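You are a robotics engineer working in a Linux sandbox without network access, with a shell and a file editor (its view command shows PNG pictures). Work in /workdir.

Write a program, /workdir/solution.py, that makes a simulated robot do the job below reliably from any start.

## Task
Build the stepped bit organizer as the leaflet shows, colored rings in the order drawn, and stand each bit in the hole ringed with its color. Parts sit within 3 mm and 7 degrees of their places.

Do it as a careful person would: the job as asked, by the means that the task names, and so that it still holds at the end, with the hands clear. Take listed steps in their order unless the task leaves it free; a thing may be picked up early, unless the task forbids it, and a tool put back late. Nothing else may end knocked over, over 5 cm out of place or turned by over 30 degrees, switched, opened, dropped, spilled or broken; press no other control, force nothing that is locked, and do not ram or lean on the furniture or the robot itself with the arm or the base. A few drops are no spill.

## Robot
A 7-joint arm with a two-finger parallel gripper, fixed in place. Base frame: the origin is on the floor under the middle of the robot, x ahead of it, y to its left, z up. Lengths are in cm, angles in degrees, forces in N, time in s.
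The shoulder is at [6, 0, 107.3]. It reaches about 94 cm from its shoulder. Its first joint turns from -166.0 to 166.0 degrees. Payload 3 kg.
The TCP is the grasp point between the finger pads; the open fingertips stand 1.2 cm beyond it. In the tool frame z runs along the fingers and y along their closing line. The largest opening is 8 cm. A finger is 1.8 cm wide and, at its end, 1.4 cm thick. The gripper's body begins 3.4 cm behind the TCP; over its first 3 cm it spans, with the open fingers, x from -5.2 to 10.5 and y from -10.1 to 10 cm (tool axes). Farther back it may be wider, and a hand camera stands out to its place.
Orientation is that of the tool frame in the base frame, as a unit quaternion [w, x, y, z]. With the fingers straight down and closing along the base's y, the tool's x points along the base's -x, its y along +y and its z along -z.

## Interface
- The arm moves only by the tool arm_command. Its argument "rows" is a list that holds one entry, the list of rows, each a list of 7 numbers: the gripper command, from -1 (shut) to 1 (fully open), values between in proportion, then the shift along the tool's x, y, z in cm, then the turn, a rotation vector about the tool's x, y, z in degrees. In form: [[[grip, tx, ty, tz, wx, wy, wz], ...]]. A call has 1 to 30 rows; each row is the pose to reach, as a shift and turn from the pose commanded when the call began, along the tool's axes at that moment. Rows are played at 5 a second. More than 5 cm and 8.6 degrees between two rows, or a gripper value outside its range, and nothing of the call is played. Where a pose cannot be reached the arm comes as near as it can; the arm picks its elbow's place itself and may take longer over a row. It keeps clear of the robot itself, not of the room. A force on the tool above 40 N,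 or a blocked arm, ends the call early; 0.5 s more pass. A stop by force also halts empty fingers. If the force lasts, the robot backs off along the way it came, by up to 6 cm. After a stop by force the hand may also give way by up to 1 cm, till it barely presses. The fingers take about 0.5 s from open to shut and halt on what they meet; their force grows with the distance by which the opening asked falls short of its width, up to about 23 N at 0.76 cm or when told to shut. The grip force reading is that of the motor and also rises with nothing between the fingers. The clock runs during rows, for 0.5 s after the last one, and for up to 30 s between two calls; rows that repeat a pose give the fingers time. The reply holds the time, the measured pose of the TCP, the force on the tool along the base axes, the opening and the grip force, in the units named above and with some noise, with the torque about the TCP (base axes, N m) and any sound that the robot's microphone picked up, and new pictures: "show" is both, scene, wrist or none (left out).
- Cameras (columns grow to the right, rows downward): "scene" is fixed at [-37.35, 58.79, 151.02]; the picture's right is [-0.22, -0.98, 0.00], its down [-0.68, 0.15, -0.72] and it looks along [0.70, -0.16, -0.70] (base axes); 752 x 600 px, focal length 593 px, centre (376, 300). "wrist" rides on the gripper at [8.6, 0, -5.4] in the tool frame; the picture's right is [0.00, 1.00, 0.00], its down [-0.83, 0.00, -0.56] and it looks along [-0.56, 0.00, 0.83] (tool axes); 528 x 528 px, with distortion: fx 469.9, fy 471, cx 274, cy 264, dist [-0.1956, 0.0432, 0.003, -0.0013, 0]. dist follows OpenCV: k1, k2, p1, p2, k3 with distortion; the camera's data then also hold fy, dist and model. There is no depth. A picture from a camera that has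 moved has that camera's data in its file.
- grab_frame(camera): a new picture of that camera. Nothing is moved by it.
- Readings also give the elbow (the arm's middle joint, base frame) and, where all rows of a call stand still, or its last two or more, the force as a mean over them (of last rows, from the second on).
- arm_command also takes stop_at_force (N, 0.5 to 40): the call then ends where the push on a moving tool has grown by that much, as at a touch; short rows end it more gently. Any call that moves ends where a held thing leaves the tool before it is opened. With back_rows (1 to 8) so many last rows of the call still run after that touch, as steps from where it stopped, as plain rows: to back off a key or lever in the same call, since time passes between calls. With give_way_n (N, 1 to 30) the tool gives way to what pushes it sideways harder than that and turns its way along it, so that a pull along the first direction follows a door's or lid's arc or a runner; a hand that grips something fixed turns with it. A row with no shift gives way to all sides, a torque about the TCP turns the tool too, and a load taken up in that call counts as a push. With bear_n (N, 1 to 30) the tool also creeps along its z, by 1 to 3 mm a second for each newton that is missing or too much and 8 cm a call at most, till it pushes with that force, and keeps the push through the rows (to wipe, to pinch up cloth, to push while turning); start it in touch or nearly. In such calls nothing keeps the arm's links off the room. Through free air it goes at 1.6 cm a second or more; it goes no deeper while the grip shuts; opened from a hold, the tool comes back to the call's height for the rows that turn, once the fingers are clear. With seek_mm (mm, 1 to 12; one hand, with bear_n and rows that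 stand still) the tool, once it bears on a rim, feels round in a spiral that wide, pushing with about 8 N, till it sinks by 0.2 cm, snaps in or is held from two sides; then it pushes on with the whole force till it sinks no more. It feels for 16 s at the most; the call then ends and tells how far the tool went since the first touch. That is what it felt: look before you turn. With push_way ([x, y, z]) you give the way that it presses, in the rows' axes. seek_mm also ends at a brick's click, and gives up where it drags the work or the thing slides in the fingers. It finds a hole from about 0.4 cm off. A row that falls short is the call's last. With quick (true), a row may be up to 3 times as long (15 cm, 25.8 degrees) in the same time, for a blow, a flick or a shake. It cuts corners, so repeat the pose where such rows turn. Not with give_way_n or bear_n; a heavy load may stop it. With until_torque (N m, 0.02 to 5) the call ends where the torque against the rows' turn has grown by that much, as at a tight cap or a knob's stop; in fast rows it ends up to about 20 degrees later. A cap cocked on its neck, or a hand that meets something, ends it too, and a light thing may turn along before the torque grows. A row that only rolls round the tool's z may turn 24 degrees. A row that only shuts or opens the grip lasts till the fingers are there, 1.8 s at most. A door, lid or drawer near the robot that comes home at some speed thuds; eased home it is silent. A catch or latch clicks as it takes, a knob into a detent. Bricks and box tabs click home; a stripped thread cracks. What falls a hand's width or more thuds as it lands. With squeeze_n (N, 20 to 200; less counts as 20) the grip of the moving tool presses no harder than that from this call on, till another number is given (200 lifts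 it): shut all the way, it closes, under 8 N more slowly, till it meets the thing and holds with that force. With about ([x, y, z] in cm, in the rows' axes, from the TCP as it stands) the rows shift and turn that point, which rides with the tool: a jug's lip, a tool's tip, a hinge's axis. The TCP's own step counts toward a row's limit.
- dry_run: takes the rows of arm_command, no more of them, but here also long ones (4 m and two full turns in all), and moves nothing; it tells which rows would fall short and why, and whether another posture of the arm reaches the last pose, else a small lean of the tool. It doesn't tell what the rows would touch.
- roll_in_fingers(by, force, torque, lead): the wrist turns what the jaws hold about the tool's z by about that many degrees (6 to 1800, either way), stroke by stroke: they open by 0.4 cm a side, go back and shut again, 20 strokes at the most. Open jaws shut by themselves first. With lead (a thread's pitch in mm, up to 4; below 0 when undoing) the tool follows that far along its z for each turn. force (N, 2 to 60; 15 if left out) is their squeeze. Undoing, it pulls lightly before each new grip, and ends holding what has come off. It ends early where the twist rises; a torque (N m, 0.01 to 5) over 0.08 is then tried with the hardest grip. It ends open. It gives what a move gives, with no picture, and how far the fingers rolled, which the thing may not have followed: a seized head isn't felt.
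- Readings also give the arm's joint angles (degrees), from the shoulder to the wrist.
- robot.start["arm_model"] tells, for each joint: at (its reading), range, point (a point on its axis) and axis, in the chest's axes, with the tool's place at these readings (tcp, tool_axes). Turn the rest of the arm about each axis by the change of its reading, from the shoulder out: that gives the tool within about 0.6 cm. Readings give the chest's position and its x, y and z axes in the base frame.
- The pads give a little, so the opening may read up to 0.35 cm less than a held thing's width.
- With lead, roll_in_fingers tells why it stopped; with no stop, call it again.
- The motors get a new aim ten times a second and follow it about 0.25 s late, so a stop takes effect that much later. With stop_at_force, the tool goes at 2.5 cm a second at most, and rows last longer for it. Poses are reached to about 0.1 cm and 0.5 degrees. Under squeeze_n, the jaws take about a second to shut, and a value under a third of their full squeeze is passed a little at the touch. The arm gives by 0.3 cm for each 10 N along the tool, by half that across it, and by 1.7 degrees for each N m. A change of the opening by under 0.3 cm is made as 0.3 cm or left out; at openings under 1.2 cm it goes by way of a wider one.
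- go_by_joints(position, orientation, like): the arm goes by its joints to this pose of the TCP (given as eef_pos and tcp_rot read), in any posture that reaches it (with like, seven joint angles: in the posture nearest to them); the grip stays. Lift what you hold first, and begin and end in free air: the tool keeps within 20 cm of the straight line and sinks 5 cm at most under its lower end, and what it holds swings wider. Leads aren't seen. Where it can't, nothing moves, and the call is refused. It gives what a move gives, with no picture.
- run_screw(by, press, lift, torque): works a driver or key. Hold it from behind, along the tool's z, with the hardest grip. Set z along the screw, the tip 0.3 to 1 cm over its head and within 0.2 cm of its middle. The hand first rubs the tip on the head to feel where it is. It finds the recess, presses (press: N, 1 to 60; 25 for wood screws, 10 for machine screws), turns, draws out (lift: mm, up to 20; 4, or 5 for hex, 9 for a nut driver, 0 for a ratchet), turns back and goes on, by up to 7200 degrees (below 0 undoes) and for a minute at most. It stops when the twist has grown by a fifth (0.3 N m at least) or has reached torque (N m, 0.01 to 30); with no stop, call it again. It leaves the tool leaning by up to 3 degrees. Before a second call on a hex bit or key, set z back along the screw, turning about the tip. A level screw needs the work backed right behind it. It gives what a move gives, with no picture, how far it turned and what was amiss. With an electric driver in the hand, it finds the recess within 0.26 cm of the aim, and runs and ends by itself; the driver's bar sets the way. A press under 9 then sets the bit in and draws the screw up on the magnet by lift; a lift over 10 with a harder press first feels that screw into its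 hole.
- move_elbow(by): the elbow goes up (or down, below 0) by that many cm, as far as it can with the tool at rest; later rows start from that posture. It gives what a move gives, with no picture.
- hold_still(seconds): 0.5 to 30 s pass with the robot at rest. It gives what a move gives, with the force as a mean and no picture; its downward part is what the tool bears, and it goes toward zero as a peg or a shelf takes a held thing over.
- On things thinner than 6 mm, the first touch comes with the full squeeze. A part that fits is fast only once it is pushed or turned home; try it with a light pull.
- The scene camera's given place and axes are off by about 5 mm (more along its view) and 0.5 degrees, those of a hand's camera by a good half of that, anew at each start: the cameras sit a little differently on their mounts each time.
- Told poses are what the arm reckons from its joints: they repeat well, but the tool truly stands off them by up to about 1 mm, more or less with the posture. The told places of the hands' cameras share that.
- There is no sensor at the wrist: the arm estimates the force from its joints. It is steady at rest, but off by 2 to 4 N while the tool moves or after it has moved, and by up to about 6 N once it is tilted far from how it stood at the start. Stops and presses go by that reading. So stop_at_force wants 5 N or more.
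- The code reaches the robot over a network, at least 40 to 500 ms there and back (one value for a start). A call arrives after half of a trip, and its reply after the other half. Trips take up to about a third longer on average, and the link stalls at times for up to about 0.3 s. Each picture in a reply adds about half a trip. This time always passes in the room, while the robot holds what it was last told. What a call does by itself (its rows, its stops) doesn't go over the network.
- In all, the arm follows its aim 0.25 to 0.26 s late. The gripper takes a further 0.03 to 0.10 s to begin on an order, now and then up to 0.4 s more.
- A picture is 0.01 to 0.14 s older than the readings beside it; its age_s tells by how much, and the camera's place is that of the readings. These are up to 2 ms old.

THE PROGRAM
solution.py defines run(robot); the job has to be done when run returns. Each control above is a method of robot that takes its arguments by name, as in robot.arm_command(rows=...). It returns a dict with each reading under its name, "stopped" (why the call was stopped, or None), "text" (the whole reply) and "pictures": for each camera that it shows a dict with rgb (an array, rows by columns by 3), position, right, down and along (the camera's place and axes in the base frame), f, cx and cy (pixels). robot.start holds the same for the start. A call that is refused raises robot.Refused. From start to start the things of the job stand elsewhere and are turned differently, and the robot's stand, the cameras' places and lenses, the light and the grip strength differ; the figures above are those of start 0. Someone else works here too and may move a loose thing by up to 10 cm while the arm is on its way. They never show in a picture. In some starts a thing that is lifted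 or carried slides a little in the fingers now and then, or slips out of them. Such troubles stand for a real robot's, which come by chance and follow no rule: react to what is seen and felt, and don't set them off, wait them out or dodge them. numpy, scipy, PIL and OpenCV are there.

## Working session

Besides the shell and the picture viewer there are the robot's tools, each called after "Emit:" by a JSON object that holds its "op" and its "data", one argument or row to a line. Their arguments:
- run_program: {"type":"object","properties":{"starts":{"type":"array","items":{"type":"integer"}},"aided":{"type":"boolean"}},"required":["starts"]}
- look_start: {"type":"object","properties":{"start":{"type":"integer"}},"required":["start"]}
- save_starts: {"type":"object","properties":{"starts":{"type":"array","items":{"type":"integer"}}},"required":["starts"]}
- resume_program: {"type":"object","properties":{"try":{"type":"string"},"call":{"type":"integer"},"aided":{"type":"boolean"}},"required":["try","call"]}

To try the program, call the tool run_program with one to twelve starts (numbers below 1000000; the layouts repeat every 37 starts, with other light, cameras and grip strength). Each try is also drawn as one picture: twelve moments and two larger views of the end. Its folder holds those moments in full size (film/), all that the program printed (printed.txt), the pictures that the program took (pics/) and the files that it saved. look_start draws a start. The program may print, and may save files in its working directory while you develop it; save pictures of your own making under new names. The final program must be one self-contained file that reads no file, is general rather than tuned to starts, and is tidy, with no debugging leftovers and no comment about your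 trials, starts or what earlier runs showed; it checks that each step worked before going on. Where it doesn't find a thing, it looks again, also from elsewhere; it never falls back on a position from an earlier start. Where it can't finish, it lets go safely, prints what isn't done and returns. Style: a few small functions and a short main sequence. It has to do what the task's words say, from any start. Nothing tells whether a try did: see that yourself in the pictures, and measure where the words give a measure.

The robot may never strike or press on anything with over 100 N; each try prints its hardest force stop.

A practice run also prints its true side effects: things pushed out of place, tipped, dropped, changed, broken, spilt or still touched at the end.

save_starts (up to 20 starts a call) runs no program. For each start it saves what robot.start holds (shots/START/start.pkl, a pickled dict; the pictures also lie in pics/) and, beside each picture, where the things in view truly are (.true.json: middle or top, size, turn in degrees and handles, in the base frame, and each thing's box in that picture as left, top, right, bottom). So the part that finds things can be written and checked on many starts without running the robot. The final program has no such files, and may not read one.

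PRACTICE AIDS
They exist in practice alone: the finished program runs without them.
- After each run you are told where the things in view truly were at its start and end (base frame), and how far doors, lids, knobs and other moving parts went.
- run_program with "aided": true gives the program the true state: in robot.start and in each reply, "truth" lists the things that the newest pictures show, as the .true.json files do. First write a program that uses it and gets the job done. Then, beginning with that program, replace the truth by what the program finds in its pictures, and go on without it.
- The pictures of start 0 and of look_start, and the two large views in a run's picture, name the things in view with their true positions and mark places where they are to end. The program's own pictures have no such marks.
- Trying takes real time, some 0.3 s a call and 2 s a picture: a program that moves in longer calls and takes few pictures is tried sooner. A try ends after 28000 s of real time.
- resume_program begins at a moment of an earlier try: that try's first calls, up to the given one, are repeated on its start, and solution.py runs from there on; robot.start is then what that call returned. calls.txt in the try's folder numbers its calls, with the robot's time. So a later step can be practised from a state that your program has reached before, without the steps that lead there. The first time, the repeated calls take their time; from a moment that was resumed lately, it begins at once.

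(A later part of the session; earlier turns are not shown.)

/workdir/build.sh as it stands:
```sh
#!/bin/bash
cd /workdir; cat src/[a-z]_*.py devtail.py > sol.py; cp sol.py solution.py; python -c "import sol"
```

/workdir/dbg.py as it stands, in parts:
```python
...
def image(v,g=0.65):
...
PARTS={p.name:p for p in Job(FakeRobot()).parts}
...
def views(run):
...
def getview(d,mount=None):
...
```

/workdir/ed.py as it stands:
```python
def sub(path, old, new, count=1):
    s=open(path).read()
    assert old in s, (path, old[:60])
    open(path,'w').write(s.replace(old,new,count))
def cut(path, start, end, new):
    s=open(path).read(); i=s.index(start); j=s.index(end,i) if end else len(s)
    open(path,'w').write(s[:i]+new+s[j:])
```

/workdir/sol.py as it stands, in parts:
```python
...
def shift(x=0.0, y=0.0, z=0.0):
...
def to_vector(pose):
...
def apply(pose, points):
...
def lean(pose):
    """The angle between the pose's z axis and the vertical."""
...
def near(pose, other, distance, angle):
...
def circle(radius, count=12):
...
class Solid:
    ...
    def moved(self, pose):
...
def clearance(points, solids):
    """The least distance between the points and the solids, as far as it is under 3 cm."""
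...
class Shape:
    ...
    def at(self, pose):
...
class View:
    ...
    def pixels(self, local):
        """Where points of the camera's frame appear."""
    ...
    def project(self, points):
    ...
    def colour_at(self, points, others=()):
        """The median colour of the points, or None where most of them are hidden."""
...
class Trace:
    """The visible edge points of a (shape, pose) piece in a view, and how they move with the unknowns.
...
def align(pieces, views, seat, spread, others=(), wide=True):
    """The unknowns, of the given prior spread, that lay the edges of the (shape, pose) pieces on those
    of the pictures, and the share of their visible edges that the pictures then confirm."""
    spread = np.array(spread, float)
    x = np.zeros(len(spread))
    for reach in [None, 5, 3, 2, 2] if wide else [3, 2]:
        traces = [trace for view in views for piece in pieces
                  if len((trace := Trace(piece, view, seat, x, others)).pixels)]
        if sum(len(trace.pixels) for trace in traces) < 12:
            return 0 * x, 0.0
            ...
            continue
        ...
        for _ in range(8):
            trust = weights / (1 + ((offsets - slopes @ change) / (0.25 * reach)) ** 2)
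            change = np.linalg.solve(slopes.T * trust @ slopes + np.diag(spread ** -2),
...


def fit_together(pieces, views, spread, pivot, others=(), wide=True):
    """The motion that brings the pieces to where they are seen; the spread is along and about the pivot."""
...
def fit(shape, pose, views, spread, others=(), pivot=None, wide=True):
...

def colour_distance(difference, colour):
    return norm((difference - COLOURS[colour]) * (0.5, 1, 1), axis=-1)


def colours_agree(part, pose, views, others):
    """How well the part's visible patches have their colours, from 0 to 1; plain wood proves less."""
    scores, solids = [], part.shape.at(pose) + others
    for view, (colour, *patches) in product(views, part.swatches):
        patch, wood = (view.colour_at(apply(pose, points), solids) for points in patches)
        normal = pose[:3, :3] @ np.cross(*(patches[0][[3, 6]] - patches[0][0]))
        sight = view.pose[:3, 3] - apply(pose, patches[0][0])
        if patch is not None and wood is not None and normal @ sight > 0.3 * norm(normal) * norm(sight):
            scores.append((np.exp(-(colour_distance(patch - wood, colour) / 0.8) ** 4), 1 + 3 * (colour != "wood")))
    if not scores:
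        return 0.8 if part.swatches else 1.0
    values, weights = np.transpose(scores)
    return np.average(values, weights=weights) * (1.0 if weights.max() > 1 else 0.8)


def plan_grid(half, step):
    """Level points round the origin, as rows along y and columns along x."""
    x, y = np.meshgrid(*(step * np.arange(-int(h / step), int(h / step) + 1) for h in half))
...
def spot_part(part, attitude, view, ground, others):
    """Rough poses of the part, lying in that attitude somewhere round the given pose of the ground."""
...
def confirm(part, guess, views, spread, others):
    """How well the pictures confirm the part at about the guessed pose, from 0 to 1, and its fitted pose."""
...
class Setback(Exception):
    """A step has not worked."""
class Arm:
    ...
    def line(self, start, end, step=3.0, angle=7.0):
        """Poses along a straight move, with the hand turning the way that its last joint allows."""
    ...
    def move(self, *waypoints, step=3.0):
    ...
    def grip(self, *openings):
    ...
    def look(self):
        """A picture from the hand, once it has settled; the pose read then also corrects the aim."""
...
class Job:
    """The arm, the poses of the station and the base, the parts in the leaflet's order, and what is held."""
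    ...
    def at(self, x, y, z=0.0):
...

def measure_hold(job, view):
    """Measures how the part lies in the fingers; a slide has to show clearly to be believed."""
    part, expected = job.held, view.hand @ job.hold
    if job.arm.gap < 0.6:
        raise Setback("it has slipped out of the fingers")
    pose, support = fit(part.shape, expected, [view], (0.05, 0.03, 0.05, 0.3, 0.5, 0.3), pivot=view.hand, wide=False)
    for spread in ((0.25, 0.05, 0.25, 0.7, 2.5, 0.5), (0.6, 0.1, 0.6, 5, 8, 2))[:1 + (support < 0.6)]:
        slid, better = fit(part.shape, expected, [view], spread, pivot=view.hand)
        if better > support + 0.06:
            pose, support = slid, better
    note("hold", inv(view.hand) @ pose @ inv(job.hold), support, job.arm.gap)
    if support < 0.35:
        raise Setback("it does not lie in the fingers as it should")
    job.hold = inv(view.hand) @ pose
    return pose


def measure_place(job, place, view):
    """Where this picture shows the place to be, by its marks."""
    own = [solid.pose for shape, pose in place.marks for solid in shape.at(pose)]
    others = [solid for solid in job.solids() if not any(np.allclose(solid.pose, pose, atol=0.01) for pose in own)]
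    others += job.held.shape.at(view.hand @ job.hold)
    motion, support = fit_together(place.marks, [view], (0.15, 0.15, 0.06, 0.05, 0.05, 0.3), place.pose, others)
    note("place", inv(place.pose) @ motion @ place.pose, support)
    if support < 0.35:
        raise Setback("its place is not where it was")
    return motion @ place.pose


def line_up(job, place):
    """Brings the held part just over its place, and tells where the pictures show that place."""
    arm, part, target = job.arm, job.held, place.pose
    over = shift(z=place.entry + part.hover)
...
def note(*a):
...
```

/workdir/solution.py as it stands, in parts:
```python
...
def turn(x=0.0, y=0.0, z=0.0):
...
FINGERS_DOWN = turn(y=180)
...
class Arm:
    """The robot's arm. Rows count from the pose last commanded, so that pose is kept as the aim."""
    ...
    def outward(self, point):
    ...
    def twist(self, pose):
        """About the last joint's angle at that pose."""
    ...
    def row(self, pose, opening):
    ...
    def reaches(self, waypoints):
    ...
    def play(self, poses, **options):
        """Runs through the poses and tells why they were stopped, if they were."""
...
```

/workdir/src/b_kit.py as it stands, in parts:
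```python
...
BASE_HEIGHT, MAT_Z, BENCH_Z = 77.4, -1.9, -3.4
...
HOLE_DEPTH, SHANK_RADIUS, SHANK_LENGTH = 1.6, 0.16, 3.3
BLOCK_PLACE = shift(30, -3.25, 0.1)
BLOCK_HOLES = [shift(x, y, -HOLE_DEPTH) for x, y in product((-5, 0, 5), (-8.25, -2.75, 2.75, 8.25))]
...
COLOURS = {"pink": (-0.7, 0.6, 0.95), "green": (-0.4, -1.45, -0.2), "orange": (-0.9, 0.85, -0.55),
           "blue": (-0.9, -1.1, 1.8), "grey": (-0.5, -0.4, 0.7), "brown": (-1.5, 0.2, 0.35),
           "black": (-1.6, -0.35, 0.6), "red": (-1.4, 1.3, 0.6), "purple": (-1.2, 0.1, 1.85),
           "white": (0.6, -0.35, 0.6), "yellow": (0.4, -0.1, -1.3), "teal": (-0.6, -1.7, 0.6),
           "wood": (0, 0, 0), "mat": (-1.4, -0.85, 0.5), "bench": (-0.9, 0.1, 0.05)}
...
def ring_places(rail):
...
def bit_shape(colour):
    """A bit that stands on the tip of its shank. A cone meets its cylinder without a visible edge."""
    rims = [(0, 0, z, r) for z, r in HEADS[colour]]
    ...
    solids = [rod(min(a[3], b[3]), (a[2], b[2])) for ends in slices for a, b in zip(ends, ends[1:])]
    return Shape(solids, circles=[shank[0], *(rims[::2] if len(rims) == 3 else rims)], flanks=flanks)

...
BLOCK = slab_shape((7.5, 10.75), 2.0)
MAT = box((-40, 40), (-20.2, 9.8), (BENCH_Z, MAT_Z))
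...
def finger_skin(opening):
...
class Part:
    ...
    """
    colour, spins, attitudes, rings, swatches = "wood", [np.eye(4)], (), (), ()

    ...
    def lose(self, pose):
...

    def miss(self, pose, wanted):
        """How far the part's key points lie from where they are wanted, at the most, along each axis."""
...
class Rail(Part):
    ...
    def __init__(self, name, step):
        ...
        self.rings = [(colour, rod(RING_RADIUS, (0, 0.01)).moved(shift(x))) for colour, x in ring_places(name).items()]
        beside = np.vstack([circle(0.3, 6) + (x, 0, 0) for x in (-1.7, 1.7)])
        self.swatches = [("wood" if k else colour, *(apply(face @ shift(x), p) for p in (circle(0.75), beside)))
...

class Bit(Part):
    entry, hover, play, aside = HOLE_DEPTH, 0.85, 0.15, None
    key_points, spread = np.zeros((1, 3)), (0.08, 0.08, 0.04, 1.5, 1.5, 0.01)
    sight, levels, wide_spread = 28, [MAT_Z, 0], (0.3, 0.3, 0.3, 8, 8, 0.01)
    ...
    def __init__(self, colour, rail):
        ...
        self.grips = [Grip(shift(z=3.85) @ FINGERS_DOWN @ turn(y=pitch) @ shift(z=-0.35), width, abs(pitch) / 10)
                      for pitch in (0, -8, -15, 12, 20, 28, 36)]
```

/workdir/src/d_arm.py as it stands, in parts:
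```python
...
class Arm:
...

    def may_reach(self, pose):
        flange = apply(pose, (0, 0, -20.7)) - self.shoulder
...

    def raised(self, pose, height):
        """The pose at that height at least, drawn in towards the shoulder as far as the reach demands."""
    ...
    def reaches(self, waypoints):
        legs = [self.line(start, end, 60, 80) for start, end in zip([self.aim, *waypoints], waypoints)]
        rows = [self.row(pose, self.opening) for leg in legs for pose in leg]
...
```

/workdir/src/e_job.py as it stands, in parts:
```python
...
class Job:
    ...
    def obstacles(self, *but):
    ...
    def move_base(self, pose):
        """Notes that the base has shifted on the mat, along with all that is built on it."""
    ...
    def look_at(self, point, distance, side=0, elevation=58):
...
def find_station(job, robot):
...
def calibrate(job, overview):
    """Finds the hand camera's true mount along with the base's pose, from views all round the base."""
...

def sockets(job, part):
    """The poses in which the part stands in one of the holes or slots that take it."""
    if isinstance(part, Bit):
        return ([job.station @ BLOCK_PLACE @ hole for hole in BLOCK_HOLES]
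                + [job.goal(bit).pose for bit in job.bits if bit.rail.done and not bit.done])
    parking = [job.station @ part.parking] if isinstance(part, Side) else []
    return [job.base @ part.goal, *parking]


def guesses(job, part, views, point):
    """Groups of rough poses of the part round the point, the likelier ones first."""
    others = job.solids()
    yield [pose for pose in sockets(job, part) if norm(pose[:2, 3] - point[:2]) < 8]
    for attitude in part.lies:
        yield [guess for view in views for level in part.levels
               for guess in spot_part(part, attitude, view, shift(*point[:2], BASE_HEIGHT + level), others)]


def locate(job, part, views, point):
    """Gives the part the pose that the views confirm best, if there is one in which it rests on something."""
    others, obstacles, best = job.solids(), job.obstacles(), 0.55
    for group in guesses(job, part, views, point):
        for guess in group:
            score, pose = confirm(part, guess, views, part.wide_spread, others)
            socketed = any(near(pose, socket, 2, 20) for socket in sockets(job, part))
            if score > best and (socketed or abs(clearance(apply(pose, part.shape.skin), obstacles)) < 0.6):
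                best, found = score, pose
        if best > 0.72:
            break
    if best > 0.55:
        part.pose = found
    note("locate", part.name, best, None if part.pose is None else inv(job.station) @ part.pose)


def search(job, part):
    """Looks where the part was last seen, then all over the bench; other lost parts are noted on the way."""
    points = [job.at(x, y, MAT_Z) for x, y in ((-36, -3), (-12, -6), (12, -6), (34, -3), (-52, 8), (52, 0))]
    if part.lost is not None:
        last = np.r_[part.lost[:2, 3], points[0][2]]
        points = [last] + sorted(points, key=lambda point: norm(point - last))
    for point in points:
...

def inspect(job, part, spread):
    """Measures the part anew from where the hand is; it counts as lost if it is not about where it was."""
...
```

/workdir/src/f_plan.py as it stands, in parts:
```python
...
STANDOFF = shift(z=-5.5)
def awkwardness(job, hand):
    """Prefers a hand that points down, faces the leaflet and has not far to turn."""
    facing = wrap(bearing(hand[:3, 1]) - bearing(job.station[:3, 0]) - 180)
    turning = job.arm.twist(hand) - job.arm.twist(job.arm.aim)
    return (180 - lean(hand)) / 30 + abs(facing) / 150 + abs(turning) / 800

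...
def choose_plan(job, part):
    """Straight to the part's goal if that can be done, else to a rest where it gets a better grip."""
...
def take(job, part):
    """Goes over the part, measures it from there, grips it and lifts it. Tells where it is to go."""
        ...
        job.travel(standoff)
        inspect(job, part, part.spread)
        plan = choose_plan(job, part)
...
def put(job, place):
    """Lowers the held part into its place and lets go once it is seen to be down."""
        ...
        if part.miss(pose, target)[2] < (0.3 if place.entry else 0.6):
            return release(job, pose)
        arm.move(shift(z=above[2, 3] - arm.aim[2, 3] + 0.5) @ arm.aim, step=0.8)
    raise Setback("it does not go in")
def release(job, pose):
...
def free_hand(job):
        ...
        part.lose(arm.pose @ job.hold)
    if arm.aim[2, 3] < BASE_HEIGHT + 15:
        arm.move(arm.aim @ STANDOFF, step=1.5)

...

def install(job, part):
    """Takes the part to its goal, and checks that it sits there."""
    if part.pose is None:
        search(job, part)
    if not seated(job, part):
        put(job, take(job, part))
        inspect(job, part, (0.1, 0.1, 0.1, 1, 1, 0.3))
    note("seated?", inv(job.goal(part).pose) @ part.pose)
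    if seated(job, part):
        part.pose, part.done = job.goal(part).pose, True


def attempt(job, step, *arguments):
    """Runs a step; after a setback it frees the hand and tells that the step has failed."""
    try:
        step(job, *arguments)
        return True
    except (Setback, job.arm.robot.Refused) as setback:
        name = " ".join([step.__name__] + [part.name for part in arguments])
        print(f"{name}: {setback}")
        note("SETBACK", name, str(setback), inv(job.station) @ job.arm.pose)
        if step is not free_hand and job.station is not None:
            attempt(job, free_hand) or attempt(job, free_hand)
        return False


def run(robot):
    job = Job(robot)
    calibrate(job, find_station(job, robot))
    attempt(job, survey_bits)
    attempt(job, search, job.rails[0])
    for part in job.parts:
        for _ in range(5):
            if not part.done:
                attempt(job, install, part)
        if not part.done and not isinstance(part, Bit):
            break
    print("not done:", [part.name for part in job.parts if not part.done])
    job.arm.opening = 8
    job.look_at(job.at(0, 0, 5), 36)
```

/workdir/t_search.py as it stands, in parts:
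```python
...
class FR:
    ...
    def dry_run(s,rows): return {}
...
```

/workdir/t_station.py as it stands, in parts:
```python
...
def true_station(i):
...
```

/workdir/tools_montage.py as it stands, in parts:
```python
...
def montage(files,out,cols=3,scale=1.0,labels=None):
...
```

View /workdir/tmp/m.png

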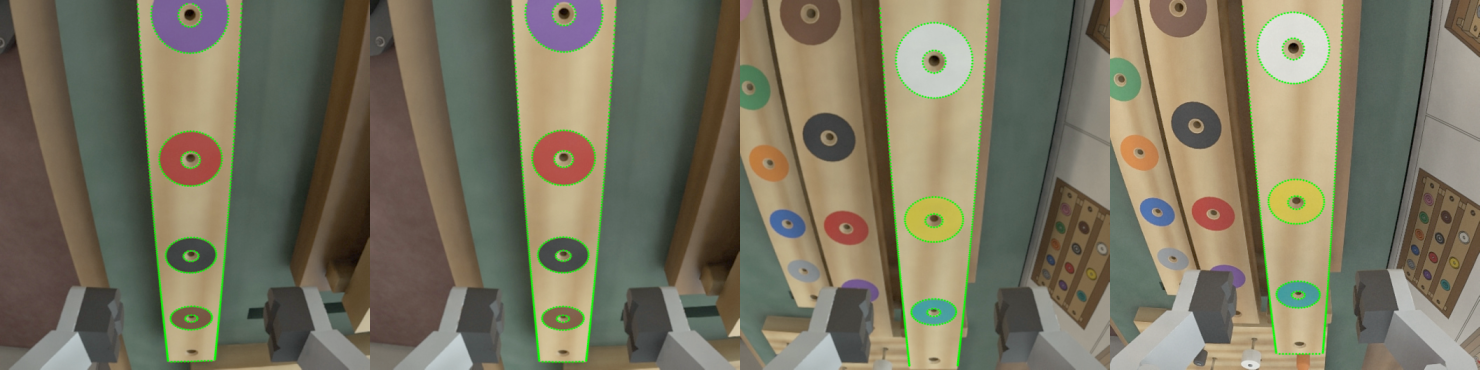

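```bash
cd /workdir; python - <<'E'
from ed import *
cut('src/c_vision.py','def colour_distance(','def plan_grid(','''def colour_distance(difference, colour):
    """How far a colour against the wood is from the named one; glare makes that paler or deeper."""
    seen, named = difference * (0.5, 1, 1), np.multiply(COLOURS[colour], (0.5, 1, 1))
    return norm(seen - np.clip(seen @ named / (named @ named + 1e-9), 0.8, 1.6) * named)


def colours_agree(part, pose, views, others):
    """How well the part's visible patches have their colours, from 0 to 1; plain wood proves less."""
    scores, solids = [], part.shape.at(pose) + others
    for view, (colour, patch, wood) in product(views, part.swatches(pose)):
        normal, sight = np.cross(*(patch[[3, 6]] - patch[0])), view.pose[:3, 3] - patch[0]
        patch, wood = view.colour_at(patch, others), view.colour_at(wood, solids)
        if patch is not None and wood is not None and normal @ sight > 0.3 * norm(normal) * norm(sight):
            scores.append((np.exp(-(colour_distance(patch - wood, colour) / 0.8) ** 4), 1 + 3 * (colour != "wood")))
    if not scores:
        return 0.85
    values, weights = np.transpose(scores)
    return np.average(values, weights=weights) * (1.0 if weights.max() > 1 else 0.85)


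''')
sub('src/c_vision.py','trust = weights / (1 +','trust = 0.2 * weights / (1 +')
sub('src/b_kit.py','colour, spins, attitudes, rings, swatches = "wood", [np.eye(4)], (), (), ()','colour, spins, attitudes, rings = "wood", [np.eye(4)], (), ()')
sub('src/b_kit.py','''    def miss(self''','''    def swatches(self, pose):
        """Coloured patches, each as its colour, a circle of points on it, and points on plain wood beside it."""
        return []

    def miss(self''')
cut('src/b_kit.py','        beside = np.vstack(','class Bit(','''
    def swatches(self, pose):
        beside = np.vstack([circle(0.3, 6) + (x, 0, 0) for x in (-1.7, 1.7)])
        return [("wood" if k else colour, *(apply(pose @ face @ shift(x), points) for points in (circle(0.75), beside)))
                for k, face in enumerate(self.faces) for colour, x in ring_places(self.name).items()]


''')
sub('src/b_kit.py','''(0, -8, -15, 12, 20, 28, 36)]''','''(0, -8, -15, 12, 20, 28, 36, 42, 48)]

    def swatches(self, pose):
        head, wood = circle(0.45) + (0, 0, 3.95), circle(1.42) + (0, 0, HOLE_DEPTH + 0.03)
        return [(self.colour, apply(pose, head), apply(pose, wood))] if lean(pose) < 10 else []''')
sub('src/b_kit.py','''    """A bit that stands on the tip of its shank. A cone meets its cylinder without a visible edge."""''','''    """A bit that stands on the tip of its shank. The tip's small rim counts sixfold, since the aim
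    depends on it; a cone meets its cylinder without a visible edge."""''')
sub('src/b_kit.py','circles=[shank[0], *(rims[::2] if len(rims) == 3 else rims)]','circles=shank[:1] * 6 + (rims[::2] if len(rims) == 3 else rims)')
sub('src/b_kit.py','(0.08, 0.08, 0.04, 1.5, 1.5, 0.01)','(0.08, 0.08, 0.02, 1.0, 1.0, 0.01)')
cut('src/f_plan.py','def measure_hold(','def line_up(','''def measure_hold(job, view):
    """Measures how the part lies in the fingers; a slide has to show clearly to be believed."""
    part, expected, others = job.held, view.hand @ job.hold, job.solids()
    if job.arm.gap < 0.6:
        raise Setback("it has slipped out of the fingers")
    pose, support = fit(part.shape, expected, [view], (0.04, 0.04, 0.02, 0.5, 1, 0.3), others, view.hand, False)
    for spread in ((0.08, 0.05, 0.3, 0.7, 2.5, 0.5), (0.5, 0.1, 0.7, 5, 7, 2)):
        if support < 0.9:
            slid, better = fit(part.shape, expected, [view], spread, others, view.hand)
            if better > support + 0.05 + spread[0] / 5:
                pose, support = slid, better
    note("hold", inv(view.hand) @ pose @ inv(job.hold), support, job.arm.gap)
    if support < 0.3:
        raise Setback("it does not lie in the fingers as it should")
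    job.hold = inv(view.hand) @ pose
    return pose


def measure_place(job, place, view):
    """Where this picture shows the place to be, by its marks."""
    own = [solid.pose for shape, pose in place.marks for solid in shape.at(pose)]
    others = [solid for solid in job.solids() if not any(np.allclose(solid.pose, pose, atol=0.01) for pose in own)]
    others += job.held.shape.at(view.hand @ job.hold)
    for spread in ((0.15, 0.15, 0.04, 0.05, 0.05, 0.3), (0.7, 0.7, 0.04, 0.05, 0.05, 2)):
        motion, support = fit_together(place.marks, [view], spread, place.pose, others)
        note("place", inv(place.pose) @ motion @ place.pose, support)
        if support > 0.55:
            return motion @ place.pose
    raise Setback("its place is not where it was")


''')
E
./build.sh; cat > t_hold.py <<'E'
from t_search import *
import sol
notes=[]
sol.note=lambda *a: notes.append(a)
def tipzoom(v,part,pose):
    c=v.project(apply(pose,[(0,0,0)]))[0]; im=image(v); im=cv2.resize(im,None,fx=3,fy=3,interpolation=cv2.INTER_CUBIC)
    x0,y0=((c+.5)*3-[45,50]).astype(int); y0=max(y0,0); o=im[y0:y0+110,x0:x0+90].copy()
    t=Trace((part.shape,pose),v,lambda view,x: inv(view.pose),np.zeros(1),()); y=int((t.pixels[:,1].min()+.5)*3-y0)
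    cv2.line(o,(0,y),(18,y),(0,255,0),1); cv2.line(o,(72,y),(90,y),(0,255,0),1); return o
ims=[]
for s in map(int,sys.argv[2:]):
    run=f'runs/{sys.argv[1]}_start{s}'; L=views(run)
    for b in [p for p in PARTS if 'bit' in p]:
        idx=[i for i,d in enumerate(L) if d['held']==b][:3]
        if len(idx)<3: ims+=[np.zeros((110,90,3),np.uint8)]*2; continue
        j=Job(FR(0)); d=L[idx[0]]; j.station=j.base=d['station']
        for p in j.parts: p.pose=d['poses'][p.name]
        j.held=[p for p in j.parts if p.name==b][0]; j.hold=d['hold']; line=[]
        for k,i in enumerate(idx):
            v=getview(L[i]); pose=measure_hold(j,v); a=notes[-1]; x=to_vector(a[1]); line.append(f'{x[0]:5.2f} {x[2]:5.2f} {x[4]:4.1f} s{a[2]:.2f}')
            if k<2: ims.append(tipzoom(v,j.held,pose))
        print(s,b[:5],' | '.join(line))
montage(ims,'tmp/m.png',12,1.4)
E
python t_hold.py 014 3 20 2
```

```text
3 white -0.01 -0.13  0.7 s0.84 | -0.00  0.00  0.1 s0.80 |  0.00  0.00  0.0 s0.68
3 yello -0.03 -0.02  0.1 s0.86 |  0.01 -0.01 -0.0 s0.82 |  0.01 -0.00  0.2 s0.79
3 teal   0.03 -0.12  1.7 s0.85 |  0.00 -0.00 -0.0 s0.95 |  0.00  0.00 -0.1 s0.74
3 brown -0.04 -0.02 -0.2 s0.87 | -0.00 -0.00 -0.1 s0.82 |  0.00 -0.00 -0.1 s0.79
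3 black -0.02 -0.14 -1.0 s0.89 |  0.00 -0.00  0.7 s0.73 | -0.00 -0.00  0.2 s0.80
3 red b  0.03 -0.15 -0.1 s0.88 | -0.00 -0.00 -0.1 s0.83 | -0.00 -0.02  2.6 s0.87
3 purpl  0.06 -0.13  0.2 s0.85 | -0.00 -0.00 -0.1 s0.72 |  0.00 -0.00  0.2 s0.74
3 pink   0.01 -0.18  1.4 s0.85 |  0.00 -0.00 -0.2 s0.79 |  0.01  0.00 -0.1 s0.80
3 green -0.00 -0.01  0.2 s0.80 |  0.04 -0.02 -0.8 s0.76 |  0.00 -0.00 -0.2 s0.73
3 orang  0.04 -0.19  2.1 s0.74 |  0.00 -0.00  0.1 s0.73 |  0.00 -0.00  0.3 s0.73
3 blue   0.03 -0.07 -0.6 s0.89 | -0.00 -0.00 -0.2 s0.82 |  0.00  0.00  0.2 s0.67
3 grey   0.01 -0.00  0.0 s0.85 | -0.00 -0.00 -0.1 s0.78 |  0.00 -0.00 -0.2 s0.76
20 white  0.04 -0.05 -0.3 s0.82 |  0.00 -0.00 -0.1 s0.80 |  0.00  0.00 -0.2 s0.61
20 yello  0.07 -0.05  2.8 s0.81 |  0.00 -0.00  0.2 s0.74 | -0.00 -0.00 -0.2 s0.74
20 teal  -0.01 -0.14  1.1 s0.87 |  0.00 -0.00  0.2 s0.94 | -0.00 -0.00  0.0 s0.85
20 brown -0.00 -0.10  0.5 s0.71 |  0.00 -0.00  0.1 s0.80 |  0.00 -0.00  0.0 s0.71
20 black -0.01 -0.00 -0.6 s0.92 |  0.00  0.00  0.6 s0.82 |  0.00  0.00  0.4 s0.76
20 red b  0.03 -0.12 -0.2 s0.87 |  0.00  0.00  0.1 s0.71 | -0.01 -0.00  1.3 s0.78
20 purpl  0.04 -0.13  0.7 s0.86 | -0.00 -0.00  0.0 s0.80 | -0.01 -0.00  0.3 s0.77
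20 pink  -0.01 -0.15  1.7 s0.90 | -0.00  0.00 -0.0 s0.87 |  0.00 -0.00  0.0 s0.70
20 green  0.02  0.00 -0.2 s0.80 |  0.01 -0.00 -0.1 s0.67 |  0.04 -0.03 -0.9 s0.71
20 orang  0.01 -0.10  2.2 s0.78 | -0.01  0.00 -0.5 s0.67 |  0.01 -0.00  0.7 s0.79
20 blue   0.00 -0.07 -0.5 s0.92 |  0.00 -0.00  0.2 s0.83 |  0.00 -0.00  0.3 s0.75
20 grey  -0.01 -0.01 -0.4 s0.80 | -0.01 -0.01  0.1 s0.82 |  0.01 -0.00 -0.2 s0.74
2 white -0.01 -0.01 -0.1 s0.78 |  0.00 -0.00  0.1 s0.69 |  0.00 -0.00 -0.2 s0.66
2 yello  0.01  0.00  0.8 s0.73 |  0.00 -0.00 -0.1 s0.81 |  0.00 -0.00 -0.1 s0.80
2 teal   0.02  0.00  1.6 s0.79 | -0.00 -0.01  0.2 s0.92 |  0.01 -0.00  0.2 s0.81
2 brown -0.01 -0.05 -0.8 s0.81 | -0.01 -0.01  0.5 s0.72 |  0.03 -0.03  0.3 s0.76
2 black -0.05 -0.02 -0.8 s0.87 | -0.01 -0.00 -0.1 s0.76 | -0.00 -0.00  0.4 s0.86
2 red b  0.04  0.02  0.5 s0.75 | -0.00 -0.00  0.2 s0.66 |  0.00 -0.00  0.1 s0.62
2 purpl -0.04 -0.05  1.7 s0.79 | -0.01  0.00  0.1 s0.77 | -0.01  0.00  0.8 s0.76
2 pink   0.01 -0.02  1.5 s0.77 | -0.00 -0.00  0.1 s0.81 |  0.02  0.00 -0.6 s0.69
2 green  0.04  0.07 -0.2 s0.86 |  0.00 -0.00  0.1 s0.82 |  0.01 -0.00 -0.0 s0.69
2 orang  0.02 -0.10  2.1 s0.75 | -0.01 -0.01  0.0 s0.72 |  0.00 -0.00  0.3 s0.67
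2 blue  -0.00 -0.02 -0.6 s0.86 | -0.00  0.00  0.0 s0.78 | -0.00  0.00  0.6 s0.66
2 grey   0.01  0.00 -0.1 s0.78 |  0.00 -0.00 -0.1 s0.79 |  0.00 -0.00  0.0 s0.80
```

View /workdir/tmp/m.png

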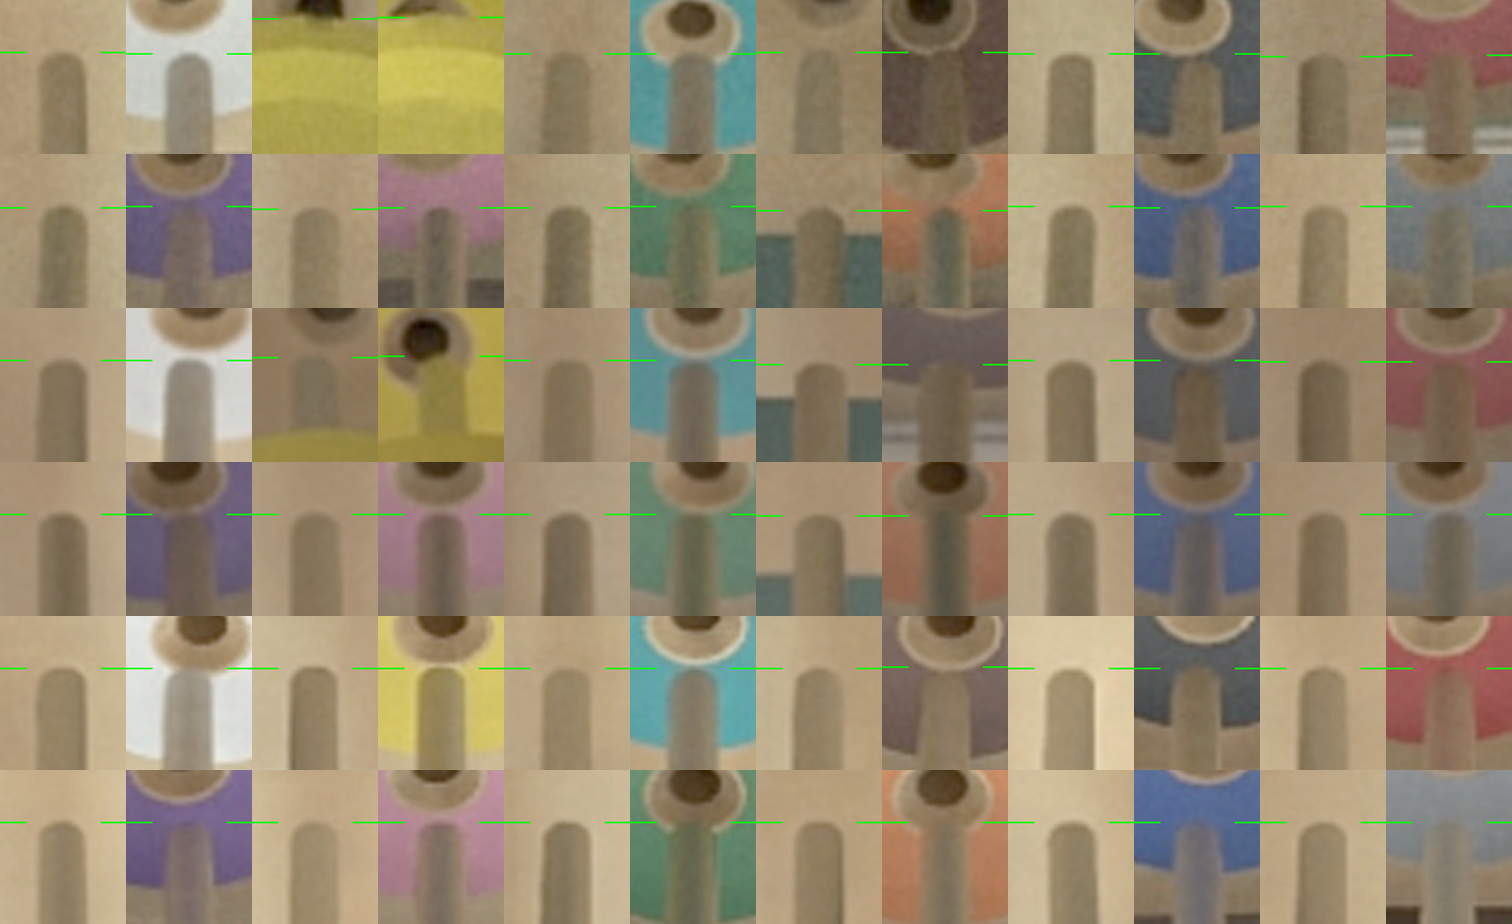

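```bash
cd /workdir; python - <<'E'
from ed import *
cut('src/e_job.py','def sockets(','def search(','''def sockets(job, part):
    """The poses in which the part stands in one of the free holes or slots that take it."""
    if isinstance(part, Bit):
        poses = [job.station @ BLOCK_PLACE @ hole for hole in BLOCK_HOLES]
        poses += [job.goal(bit).pose for bit in job.bits if bit.rail.done]
    else:
        poses = [job.base @ part.goal] + ([job.station @ part.parking] if isinstance(part, Side) else [])
    taken = [other.pose[:3, 3] for other in job.parts if other.pose is not None]
    return [pose for pose in poses if all(norm(pose[:3, 3] - point) > 1 for point in taken)]


def guesses(job, part, views, point):
    """Groups of rough poses of the part round the point, the likelier ones first."""
    others = job.solids()
    yield [pose for pose in sockets(job, part) if norm(pose[:2, 3] - point[:2]) < 8]
    for attitude in part.lies:
        yield [guess for view in views for level in part.levels
               for guess in spot_part(part, attitude, view, shift(*point[:2], BASE_HEIGHT + level), others)]


def plausible(job, part, pose):
    """Whether the part would there stand in a socket, or else rest on something without cutting into it."""
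    if any(near(pose, socket, 1.5, 15) for socket in sockets(job, part)):
        return True
    return abs(clearance(apply(pose, part.shape.skin), job.obstacles())) < 0.6


def locate(job, part, views, point):
    """Gives the part the plausible pose round the point that the views confirm best, if there is one."""
    others, best, found = job.solids(), 0.5, None
    for group in guesses(job, part, views, point):
        for guess in group:
            score, pose = confirm(part, guess, views, part.wide_spread, others)
            if score > best and plausible(job, part, pose):
                best, found = score, pose
        if best > 0.68:
            break
    part.pose = found
    note("locate", part.name, best, None if part.pose is None else inv(job.station) @ part.pose)


''')
cut('src/e_job.py','def inspect(',None,'''def inspect(job, part, views):
    """Measures the part anew; it counts as lost if it is not about where it was."""
    score, pose = confirm(part, part.pose, views, part.spread, job.solids(part) + [MAT.moved(job.station)])
    note("inspect", part.name, score, inv(part.pose) @ pose)
    if score < 0.4:
        part.lose(part.pose)
        raise Setback("it is not where it was")
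    part.pose = pose


def seated(job, part):
    goal = job.goal(part).pose
    return part.miss(part.pose, goal).max() < 0.3 and lean(inv(goal) @ part.pose) < 6
''')
sub('src/f_plan.py','inspect(job, part, part.spread)','inspect(job, part, [arm.look()])')
sub('src/f_plan.py','''            return release(job, pose)
''','''            if place.marks and place.marks[0][0] is not BLOCK:
                job.move_base(target @ inv(place.pose) @ job.base)
            return release(job, target if place.entry else pose)
''')
cut('src/f_plan.py','def install(',None,'''def install(job, part):
    """Takes the part to its goal, and checks that it sits there."""
    if part.pose is None:
        search(job, part)
    if not seated(job, part):
        put(job, take(job, part))
        inspect(job, part, [job.arm.look()])
    note("seated?", inv(job.goal(part).pose) @ part.pose)
    if seated(job, part):
        part.pose, part.done = job.goal(part).pose, True


def review(job):
    """Looks over the finished organizer; a part that does not sit in its place counts as not done."""
    views = [job.look_at(apply(job.base, (0, 0, 6)), 34, side, 60) for side in (-30, 30)]
    parts = [part for part in job.parts if part.done]
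    motion, support = fit_together([(rail.shape, rail.pose) for rail in job.rails], views,
                                   (0.3, 0.3, 0.05, 0.05, 0.05, 1), job.base, job.solids(*job.rails))
    note("review", inv(job.base) @ motion @ job.base, support)
    job.move_base(motion @ job.base)
    for part in parts:
        attempt(job, inspect, part, views)
        part.done = part.done and seated(job, part)


def attempt(job, step, *arguments):
    """Runs a step; after a setback it frees the hand and tells that the step has failed."""
    try:
        step(job, *arguments)
        return True
    except (Setback, job.arm.robot.Refused) as setback:
        name = " ".join([step.__name__] + [part.name for part in arguments[:1]])
        print(f"{name}: {setback}")
        note("SETBACK", name, str(setback), inv(job.station) @ job.arm.pose)
        if step is not free_hand and job.station is not None:
            attempt(job, free_hand) or attempt(job, free_hand)
        return False


def build(job):
    """Goes through the leaflet's steps in their order; within a step, what fails is tried again later."""
    for parts in (job.sides, *([rail] for rail in job.rails), job.bits):
        for part in parts * 5:
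            if not part.done:
                attempt(job, install, part)
        if not all(part.done for part in parts):
            return False
    return True


def run(robot):
    job = Job(robot)
    calibrate(job, find_station(job, robot))
    attempt(job, survey_bits)
    attempt(job, search, job.rails[0])
    for _ in range(2):
        if not build(job) or attempt(job, review) and all(part.done for part in job.parts):
            break
    print("not done:", [part.name for part in job.parts if not part.done])
''')
sub('src/f_plan.py','''    if arm.aim[2, 3] < BASE_HEIGHT + 15:
        arm.move(arm.aim @ STANDOFF, step=1.5)''','''    if clearance(apply(arm.aim, finger_skin(arm.gap)), job.obstacles()) < 1.5 or arm.aim[2, 3] < BASE_HEIGHT + 7:
        arm.move(arm.aim @ STANDOFF, step=1.5)''')
E
./build.sh; cat > t_plan.py <<'E'
from t_search import *
from t_station import true_station
seen=set()
for i in range(37):
    S=true_station(i); key=tuple(S[:2,3].round())
    if key in seen: continue
    seen.add(key)
    j=Job(FR(i)); j.station=j.base=S
    ks=dict(zip(['pink', 'green', 'orange', 'blue', 'grey','brown','black','red','purple','white','yellow','teal'],[6,8,3,0,9,7,1,10,4,2,11,5]))
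    for p in j.sides+j.rails: p.pose=S@p.goal; p.done=True
    for b in j.bits: b.pose=S@BLOCK_PLACE@BLOCK_HOLES[ks[b.colour]]
    out=[]
    for b in j.bits*3:
        if b.done: continue
        try: p=choose_plan(j,b)
        except Setback: out.append(b.colour[:3]+'!'); continue
        pitch=round(180-lean(p.grip.pose))*int(np.sign((p.grip.pose)[2,0] or 1))
        direct=near(p.place.pose,j.goal(b).pose,0.1,400); b.pose=p.place.pose; b.done=direct
        if pitch or not direct: out.append(f'{b.colour[:3]}{pitch}'+('' if direct else 'R'))
    print(i,key,' '.join(out),[b.colour for b in j.bits if not b.done])
E
python t_plan.py 2>&1 | sed 's/np.float64//g'; grep " bit [a-z]* [0-9]" runs/014_start5/notes.txt | awk '{printf "%s %s, ",$4,$5}'
```

```text
0 ((46.0), (49.0))  []
1 ((56.0), (45.0)) yel-15 bro-8 []
2 ((53.0), (41.0))  []
3 ((60.0), (49.0)) yel36 bro28 red-15 pin-8 ora-15 []
4 ((49.0), (52.0))  []
5 ((72.0), (-8.0)) yel-15 bro-8 []
6 ((60.0), (34.0)) yel20 bro-8 red-8 []
7 ((56.0), (38.0)) yel-8 []
8 ((49.0), (45.0))  []
9 ((56.0), (52.0)) yel20 bro-15 red-8 ora-8 []
14 ((53.0), (56.0)) yel-15 bro-8 ora-8 []
16 ((53.0), (49.0)) yel-8 []
17 ((63.0), (38.0)) yel! bro28 red-15 pin-8 ora-15 gre-8 yel36 []
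20 ((60.0), (41.0)) yel28 bro-15 red-8 ora-8 []
21 ((63.0), (45.0)) whi-8 yel! bro36 red20 pin-15 ora28 gre-8 yel! yel! ['yellow']
25 ((49.0), (38.0))  []
28 ((46.0), (41.0))  []
29 ((56.0), (31.0)) yel-8 []
36 ((42.0), (45.0))  []
white 2, yellow 11, teal 5, brown 7, black 1, red 10, purple 4, pink 6, green 8, orange 3, blue 0, grey 9, 
```

```bash
cd /workdir; cat > ex_reach.py <<'E'
def run(robot):
    arm=Arm(robot)
    b=np.array([90.4,27.2]); d=arm.outward(np.r_[b,80])
    def pose(r,pitch,flip,z=80.1):
        return shift(*arm.shoulder[:2],z)@turn(z=d)@shift(r)@turn(y=-pitch)@FINGERS_DOWN@turn(z=flip)
    def stretch(p):
        f=apply(p,(0,0,-20.7))-arm.shoulder; a=f@p[:3,2]; return np.hypot(a,np.sqrt(f@f-a*a)-8.8)
    for flip in (0,180):
        for pitch in (0,20,35,45,55,65):
            lo,hi=70,96
            for _ in range(7):
                m=(lo+hi)/2
                if arm.reaches([pose(60,pitch,flip,90),pose(m,pitch,flip)]): lo=m
                else: hi=m
            print(flip,pitch,round(lo,1),round(stretch(pose(lo,pitch,flip)),1),round(arm.twist(pose(lo,pitch,flip))),end=' | ')
    p=pose(91,45,0); rows=[arm.row(q,8) for q in arm.line(arm.aim,p,60,80)]
    print(robot.dry_run(rows=[rows])['text'][:600])
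    arm.move(pose(70,45,0,100)); print(arm.play(arm.line(arm.aim,pose(95,45,0,100),2)), arm.reply['joint angles'], stretch(arm.pose), arm.reply['text'][:300])
E
cat src/[a-d]_*.py ex_reach.py > solution.py
```

```text
(no output)
```

Emit:
{"op": "run_program", "data": {
  "starts": [21]
}}

```text
start 21: the program ran to its end; ended at 22 s after 87 calls; force stops 0; side effects: none; picture: runs/015_start21/film.png
truly, at the start (base frame, cm): stepped side middle [48.2, 55.9, 78.6], turned -45.0 degrees; stepped side middle [74.3, 29.8, 78.6], turned -45.0 degrees; pink cone stone middle [84.1, 23.4, 78.7], turned -45.0 degrees; green barrel stone middle [79.9, 12.1, 78.5], turned -45.0 degrees; orange bullet stone middle [84.5, 30.8, 78.7], turned -45.0 degrees; blue wheel stone middle [72.8, 19.1, 78.1], turned -45.0 degrees; grey cup stone middle [83.8, 16.0, 78.3], turned -45.0 degrees; five hole rail middle [44.3, 69.1, 76.5], turned -131.0 degrees; brown coarse drum middle [88.0, 27.3, 78.4], turned -45.0 degrees; black fine drum middle [76.7, 23.0, 78.3], turned -45.0 degrees; red flap sander middle [87.7, 19.8, 78.1], turned -45.0 degrees; purple abrasive buff middle [76.4, 15.6, 78.2], turned -45.0 degrees; four hole rail middle [28.0, 73.6, 76.0], turned -174.0 degrees; white felt bob middle [80.6, 26.9, 78.3], turned -45.0 degrees; yellow cotton mop middle [91.6, 23.7, 78.2], turned -45.0 degrees; teal rubber point middle [80.2, 19.5, 78.8], turned -45.0 degrees
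truly, at the end (base frame, cm): stepped side middle [48.2, 55.9, 78.6], turned -45.0 degrees; stepped side middle [74.3, 29.8, 78.6], turned -45.0 degrees; pink cone stone middle [84.1, 23.4, 78.7], turned -45.0 degrees; green barrel stone middle [79.9, 12.1, 78.5], turned -45.0 degrees; orange bullet stone middle [84.5, 30.8, 78.7], turned -45.0 degrees; blue wheel stone middle [72.8, 19.1, 78.1], turned -45.0 degrees; grey cup stone middle [83.8, 16.0, 78.3], turned -45.0 degrees; five hole rail middle [44.3, 69.1, 76.5], turned -131.0 degrees; brown coarse drum middle [88.0, 27.3, 78.4], turned -45.0 degrees; black fine drum middle [76.7, 23.0, 78.3], turned -45.0 degrees; red flap sander middle [87.7, 19.8, 78.1], turned -45.0 degrees; purple abrasive buff middle [76.4, 15.6, 78.2], turned -45.0 degrees; four hole rail middle [28.0, 73.6, 76.0], turned -174.0 degrees; white felt bob middle [80.6, 26.9, 78.3], turned -45.0 degrees; yellow cotton mop middle [91.6, 23.7, 78.2], turned -45.0 degrees; teal rubber point middle [80.2, 19.5, 78.8], turned -45.0 degrees
0 0 80.6 72.1 0 | 0 20 86.7 72.1 0 | 0 35 89.5 72.1 0 | 0 45 90.5 72.1 0 | 0 55 90.1 71.7 0 | 0 65 70 54.4 0 | 180 0 70 61.5 -180 | 180 20 70 55.7 -180 | 180 35 75.9 58.8 -180 | 180 45 83.4 65.3 -180 | 180 55 87.7 69.4 -180 | 180 65 70 54.4 -180 | would fall short: row 2 (row 2: the arm is stretched; short by 0.7 cm and 1.0 degrees; no clear posture reaches the last pose from here)
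the arm fell short [15.7, 72.7, 6.5, 30.1, -8.3, 32.3, 2.6] 71.8888856886475 time_s: 22.2
eef_pos: [94.29, 28.44, 100.0]
tcp_rot: [0.378, -0.141, 0.913, 0.059]
ft_force: [0.3, -0.2, 0.9]
wrist_torque: [-0.06, 0.09, -0.02]
finger_gap: 7.99
finger_force: 0.1
joint angles: [15.7, 72.7, 6.5, 30.1, -8.3, 32.3, 2.6]
elbow: [37.1, 9.7, 108.9]
out of reach, approached as far as the
```

```bash
cd /workdir; cat > ex_reach.py <<'E'
def run(robot):
    arm=Arm(robot)
    b=np.array([90.4,27.2]); d=arm.outward(np.r_[b,80])
    def pose(r,pitch,flip,z=80.1):
        return shift(*arm.shoulder[:2],z)@turn(z=d)@shift(r)@turn(y=-pitch)@FINGERS_DOWN@turn(z=flip)
    def text(ps):
        legs = [arm.line(start, end, 60, 80) for start, end in zip([arm.aim, *ps], ps)]
        rows = [arm.row(p, 8) for leg in legs for p in leg]
        return len(rows),robot.dry_run(rows=[rows])['text'][:230]
    for r,pitch,flip in ((75,0,180),(75,0,165),(85,35,180),(85,35,165),(88,45,180),(88,45,165),(88,45,150)):
        print(r,pitch,flip,round(arm.twist(pose(r,pitch,flip))),text([pose(60,pitch,flip,90),pose(r,pitch,flip)]))
    arm.move(pose(70,0,165,100)); print(arm.reply['joint angles'])
    arm.move(pose(85,40,165,100)); print(arm.reply['joint angles'])
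    print(text([pose(88.9,40,165)]))
    arm.move(pose(85,40,180,100)); print(arm.reply['joint angles'])
    print(text([pose(88.9,40,180)]))
E
cat src/[a-d]_*.py ex_reach.py > solution.py
```

```text
(no output)
```

Emit:
{"op": "run_program", "data": {
  "starts": [21]
}}

```text
start 21: the program ran to its end; ended at 14 s after 13 calls; force stops 0; side effects: none; picture: runs/016_start21/film.png
truly, at the start (base frame, cm): stepped side middle [48.2, 55.9, 78.6], turned -45.0 degrees; stepped side middle [74.3, 29.8, 78.6], turned -45.0 degrees; pink cone stone middle [84.1, 23.4, 78.7], turned -45.0 degrees; green barrel stone middle [79.9, 12.1, 78.5], turned -45.0 degrees; orange bullet stone middle [84.5, 30.8, 78.7], turned -45.0 degrees; blue wheel stone middle [72.8, 19.1, 78.1], turned -45.0 degrees; grey cup stone middle [83.8, 16.0, 78.3], turned -45.0 degrees; five hole rail middle [44.3, 69.1, 76.5], turned -131.0 degrees; brown coarse drum middle [88.0, 27.3, 78.4], turned -45.0 degrees; black fine drum middle [76.7, 23.0, 78.3], turned -45.0 degrees; red flap sander middle [87.7, 19.8, 78.1], turned -45.0 degrees; purple abrasive buff middle [76.4, 15.6, 78.2], turned -45.0 degrees; four hole rail middle [28.0, 73.6, 76.0], turned -174.0 degrees; white felt bob middle [80.6, 26.9, 78.3], turned -45.0 degrees; yellow cotton mop middle [91.6, 23.7, 78.2], turned -45.0 degrees; teal rubber point middle [80.2, 19.5, 78.8], turned -45.0 degrees
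truly, at the end (base frame, cm): stepped side middle [48.2, 55.9, 78.6], turned -45.0 degrees; stepped side middle [74.3, 29.8, 78.6], turned -45.0 degrees; pink cone stone middle [84.1, 23.4, 78.7], turned -45.0 degrees; green barrel stone middle [79.9, 12.1, 78.5], turned -45.0 degrees; orange bullet stone middle [84.5, 30.8, 78.7], turned -45.0 degrees; blue wheel stone middle [72.8, 19.1, 78.1], turned -45.0 degrees; grey cup stone middle [83.8, 16.0, 78.3], turned -45.0 degrees; five hole rail middle [44.3, 69.1, 76.5], turned -131.0 degrees; brown coarse drum middle [88.0, 27.3, 78.4], turned -45.0 degrees; black fine drum middle [76.7, 23.0, 78.3], turned -45.0 degrees; red flap sander middle [87.7, 19.8, 78.1], turned -45.0 degrees; purple abrasive buff middle [76.4, 15.6, 78.2], turned -45.0 degrees; four hole rail middle [28.0, 73.6, 76.0], turned -174.0 degrees; white felt bob middle [80.6, 26.9, 78.3], turned -45.0 degrees; yellow cotton mop middle [91.6, 23.7, 78.2], turned -45.0 degrees; teal rubber point middle [80.2, 19.5, 78.8], turned -45.0 degrees
75 0 180 -180 (4, 'would fall short: row 3, 4 (row 3: joint 7 at its end (1 is at the shoulder); short by 0.6 cm and 18.0 degrees; another posture of the arm reaches the last pose)')
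75 0 165 -195 (4, 'would fall short: row 3, 4 (row 3: joint 2, 7 at its end (1 is at the shoulder); short by 0.3 cm and 3.0 degrees; another posture of the arm reaches the last pose)')
85 35 180 -180 (4, 'would fall short: row 4 (row 4: joint 5, 6 at its end (1 is at the shoulder); short by 10.2 cm and 0.0 degrees; another posture of the arm reaches the last pose)')
85 35 165 -192 (5, 'would fall short: row 5 (row 5: joint 7 at its end (1 is at the shoulder); short by 4.5 cm and 0.0 degrees; another posture of the arm reaches the last pose)')
88 45 180 -180 (5, 'would fall short: row 5 (row 5: joint 7 at its end (1 is at the shoulder); short by 5.2 cm and 1.0 degrees; another posture of the arm reaches the last pose)')
88 45 165 -191 (5, 'would fall short: row 5 (row 5: joint 7 at its end (1 is at the shoulder); short by 2.0 cm and 0.0 degrees; another posture of the arm reaches the last pose)')
88 45 150 -202 (5, 'every row is in reach')
[24.5, 30.9, -8.4, 85.6, 4.9, 64.2, -197.9]
[19.1, 44.7, -1.6, 77.7, 3.1, 17.6, -197.1]
(1, 'every row is in reach')
[21.4, 45.0, -4.4, 77.5, 6.8, 17.7, -184.1]
(1, 'every row is in reach')
```

```bash
cd /workdir; python - <<'E'
from ed import *
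cut('src/d_arm.py','    def may_reach(','    def raised(','''    def stretch(self, pose):
        """About how far the wrist is from the shoulder at that pose."""
        flange = apply(pose, (0, 0, -20.7)) - self.shoulder
        along = flange @ pose[:3, 2]
        return np.hypot(along, np.sqrt(flange @ flange - along ** 2) - 8.8)

    def may_reach(self, pose):
        return 22 < self.stretch(pose) < 71.2 and -196 < self.twist(pose) < 106

''')
sub('src/d_arm.py','self.line(start, end, 60, 80)','self.line(start, end, 15, 36)')
sub('src/f_plan.py','''    """Prefers a hand that points down, faces the leaflet and has not far to turn."""''','''    """Prefers a hand that points down, faces the leaflet and has not far to turn, on an arm that is bent."""''')
sub('src/f_plan.py','abs(facing) / 150 + abs(turning) / 800','abs(facing) / 150 + abs(turning) / 800 + max(job.arm.stretch(hand) - 70, 0) / 2')
E
./build.sh; python t_plan.py 2>&1 | sed 's/np.float64//g' | grep -v ")  \[\]"
```

```text
1 ((56.0), (45.0)) yel-8 bro-8 []
3 ((60.0), (49.0)) yel28 bro-15 red-8 ora-15 []
5 ((72.0), (-8.0)) yel-15 bro-8 []
6 ((60.0), (34.0)) yel-15 bro-8 []
7 ((56.0), (38.0)) yel-8 []
9 ((56.0), (52.0)) yel-15 bro-15 ora-8 []
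14 ((53.0), (56.0)) yel-15 bro-8 []
16 ((53.0), (49.0)) yel-8 []
17 ((63.0), (38.0)) yel28 bro20 red-15 pin-8 ora-8 []
20 ((60.0), (41.0)) yel20 bro-8 red-8 ora-8 []
21 ((63.0), (45.0)) yel! bro28 red-15 pin-8 ora-15 yel36 []
```

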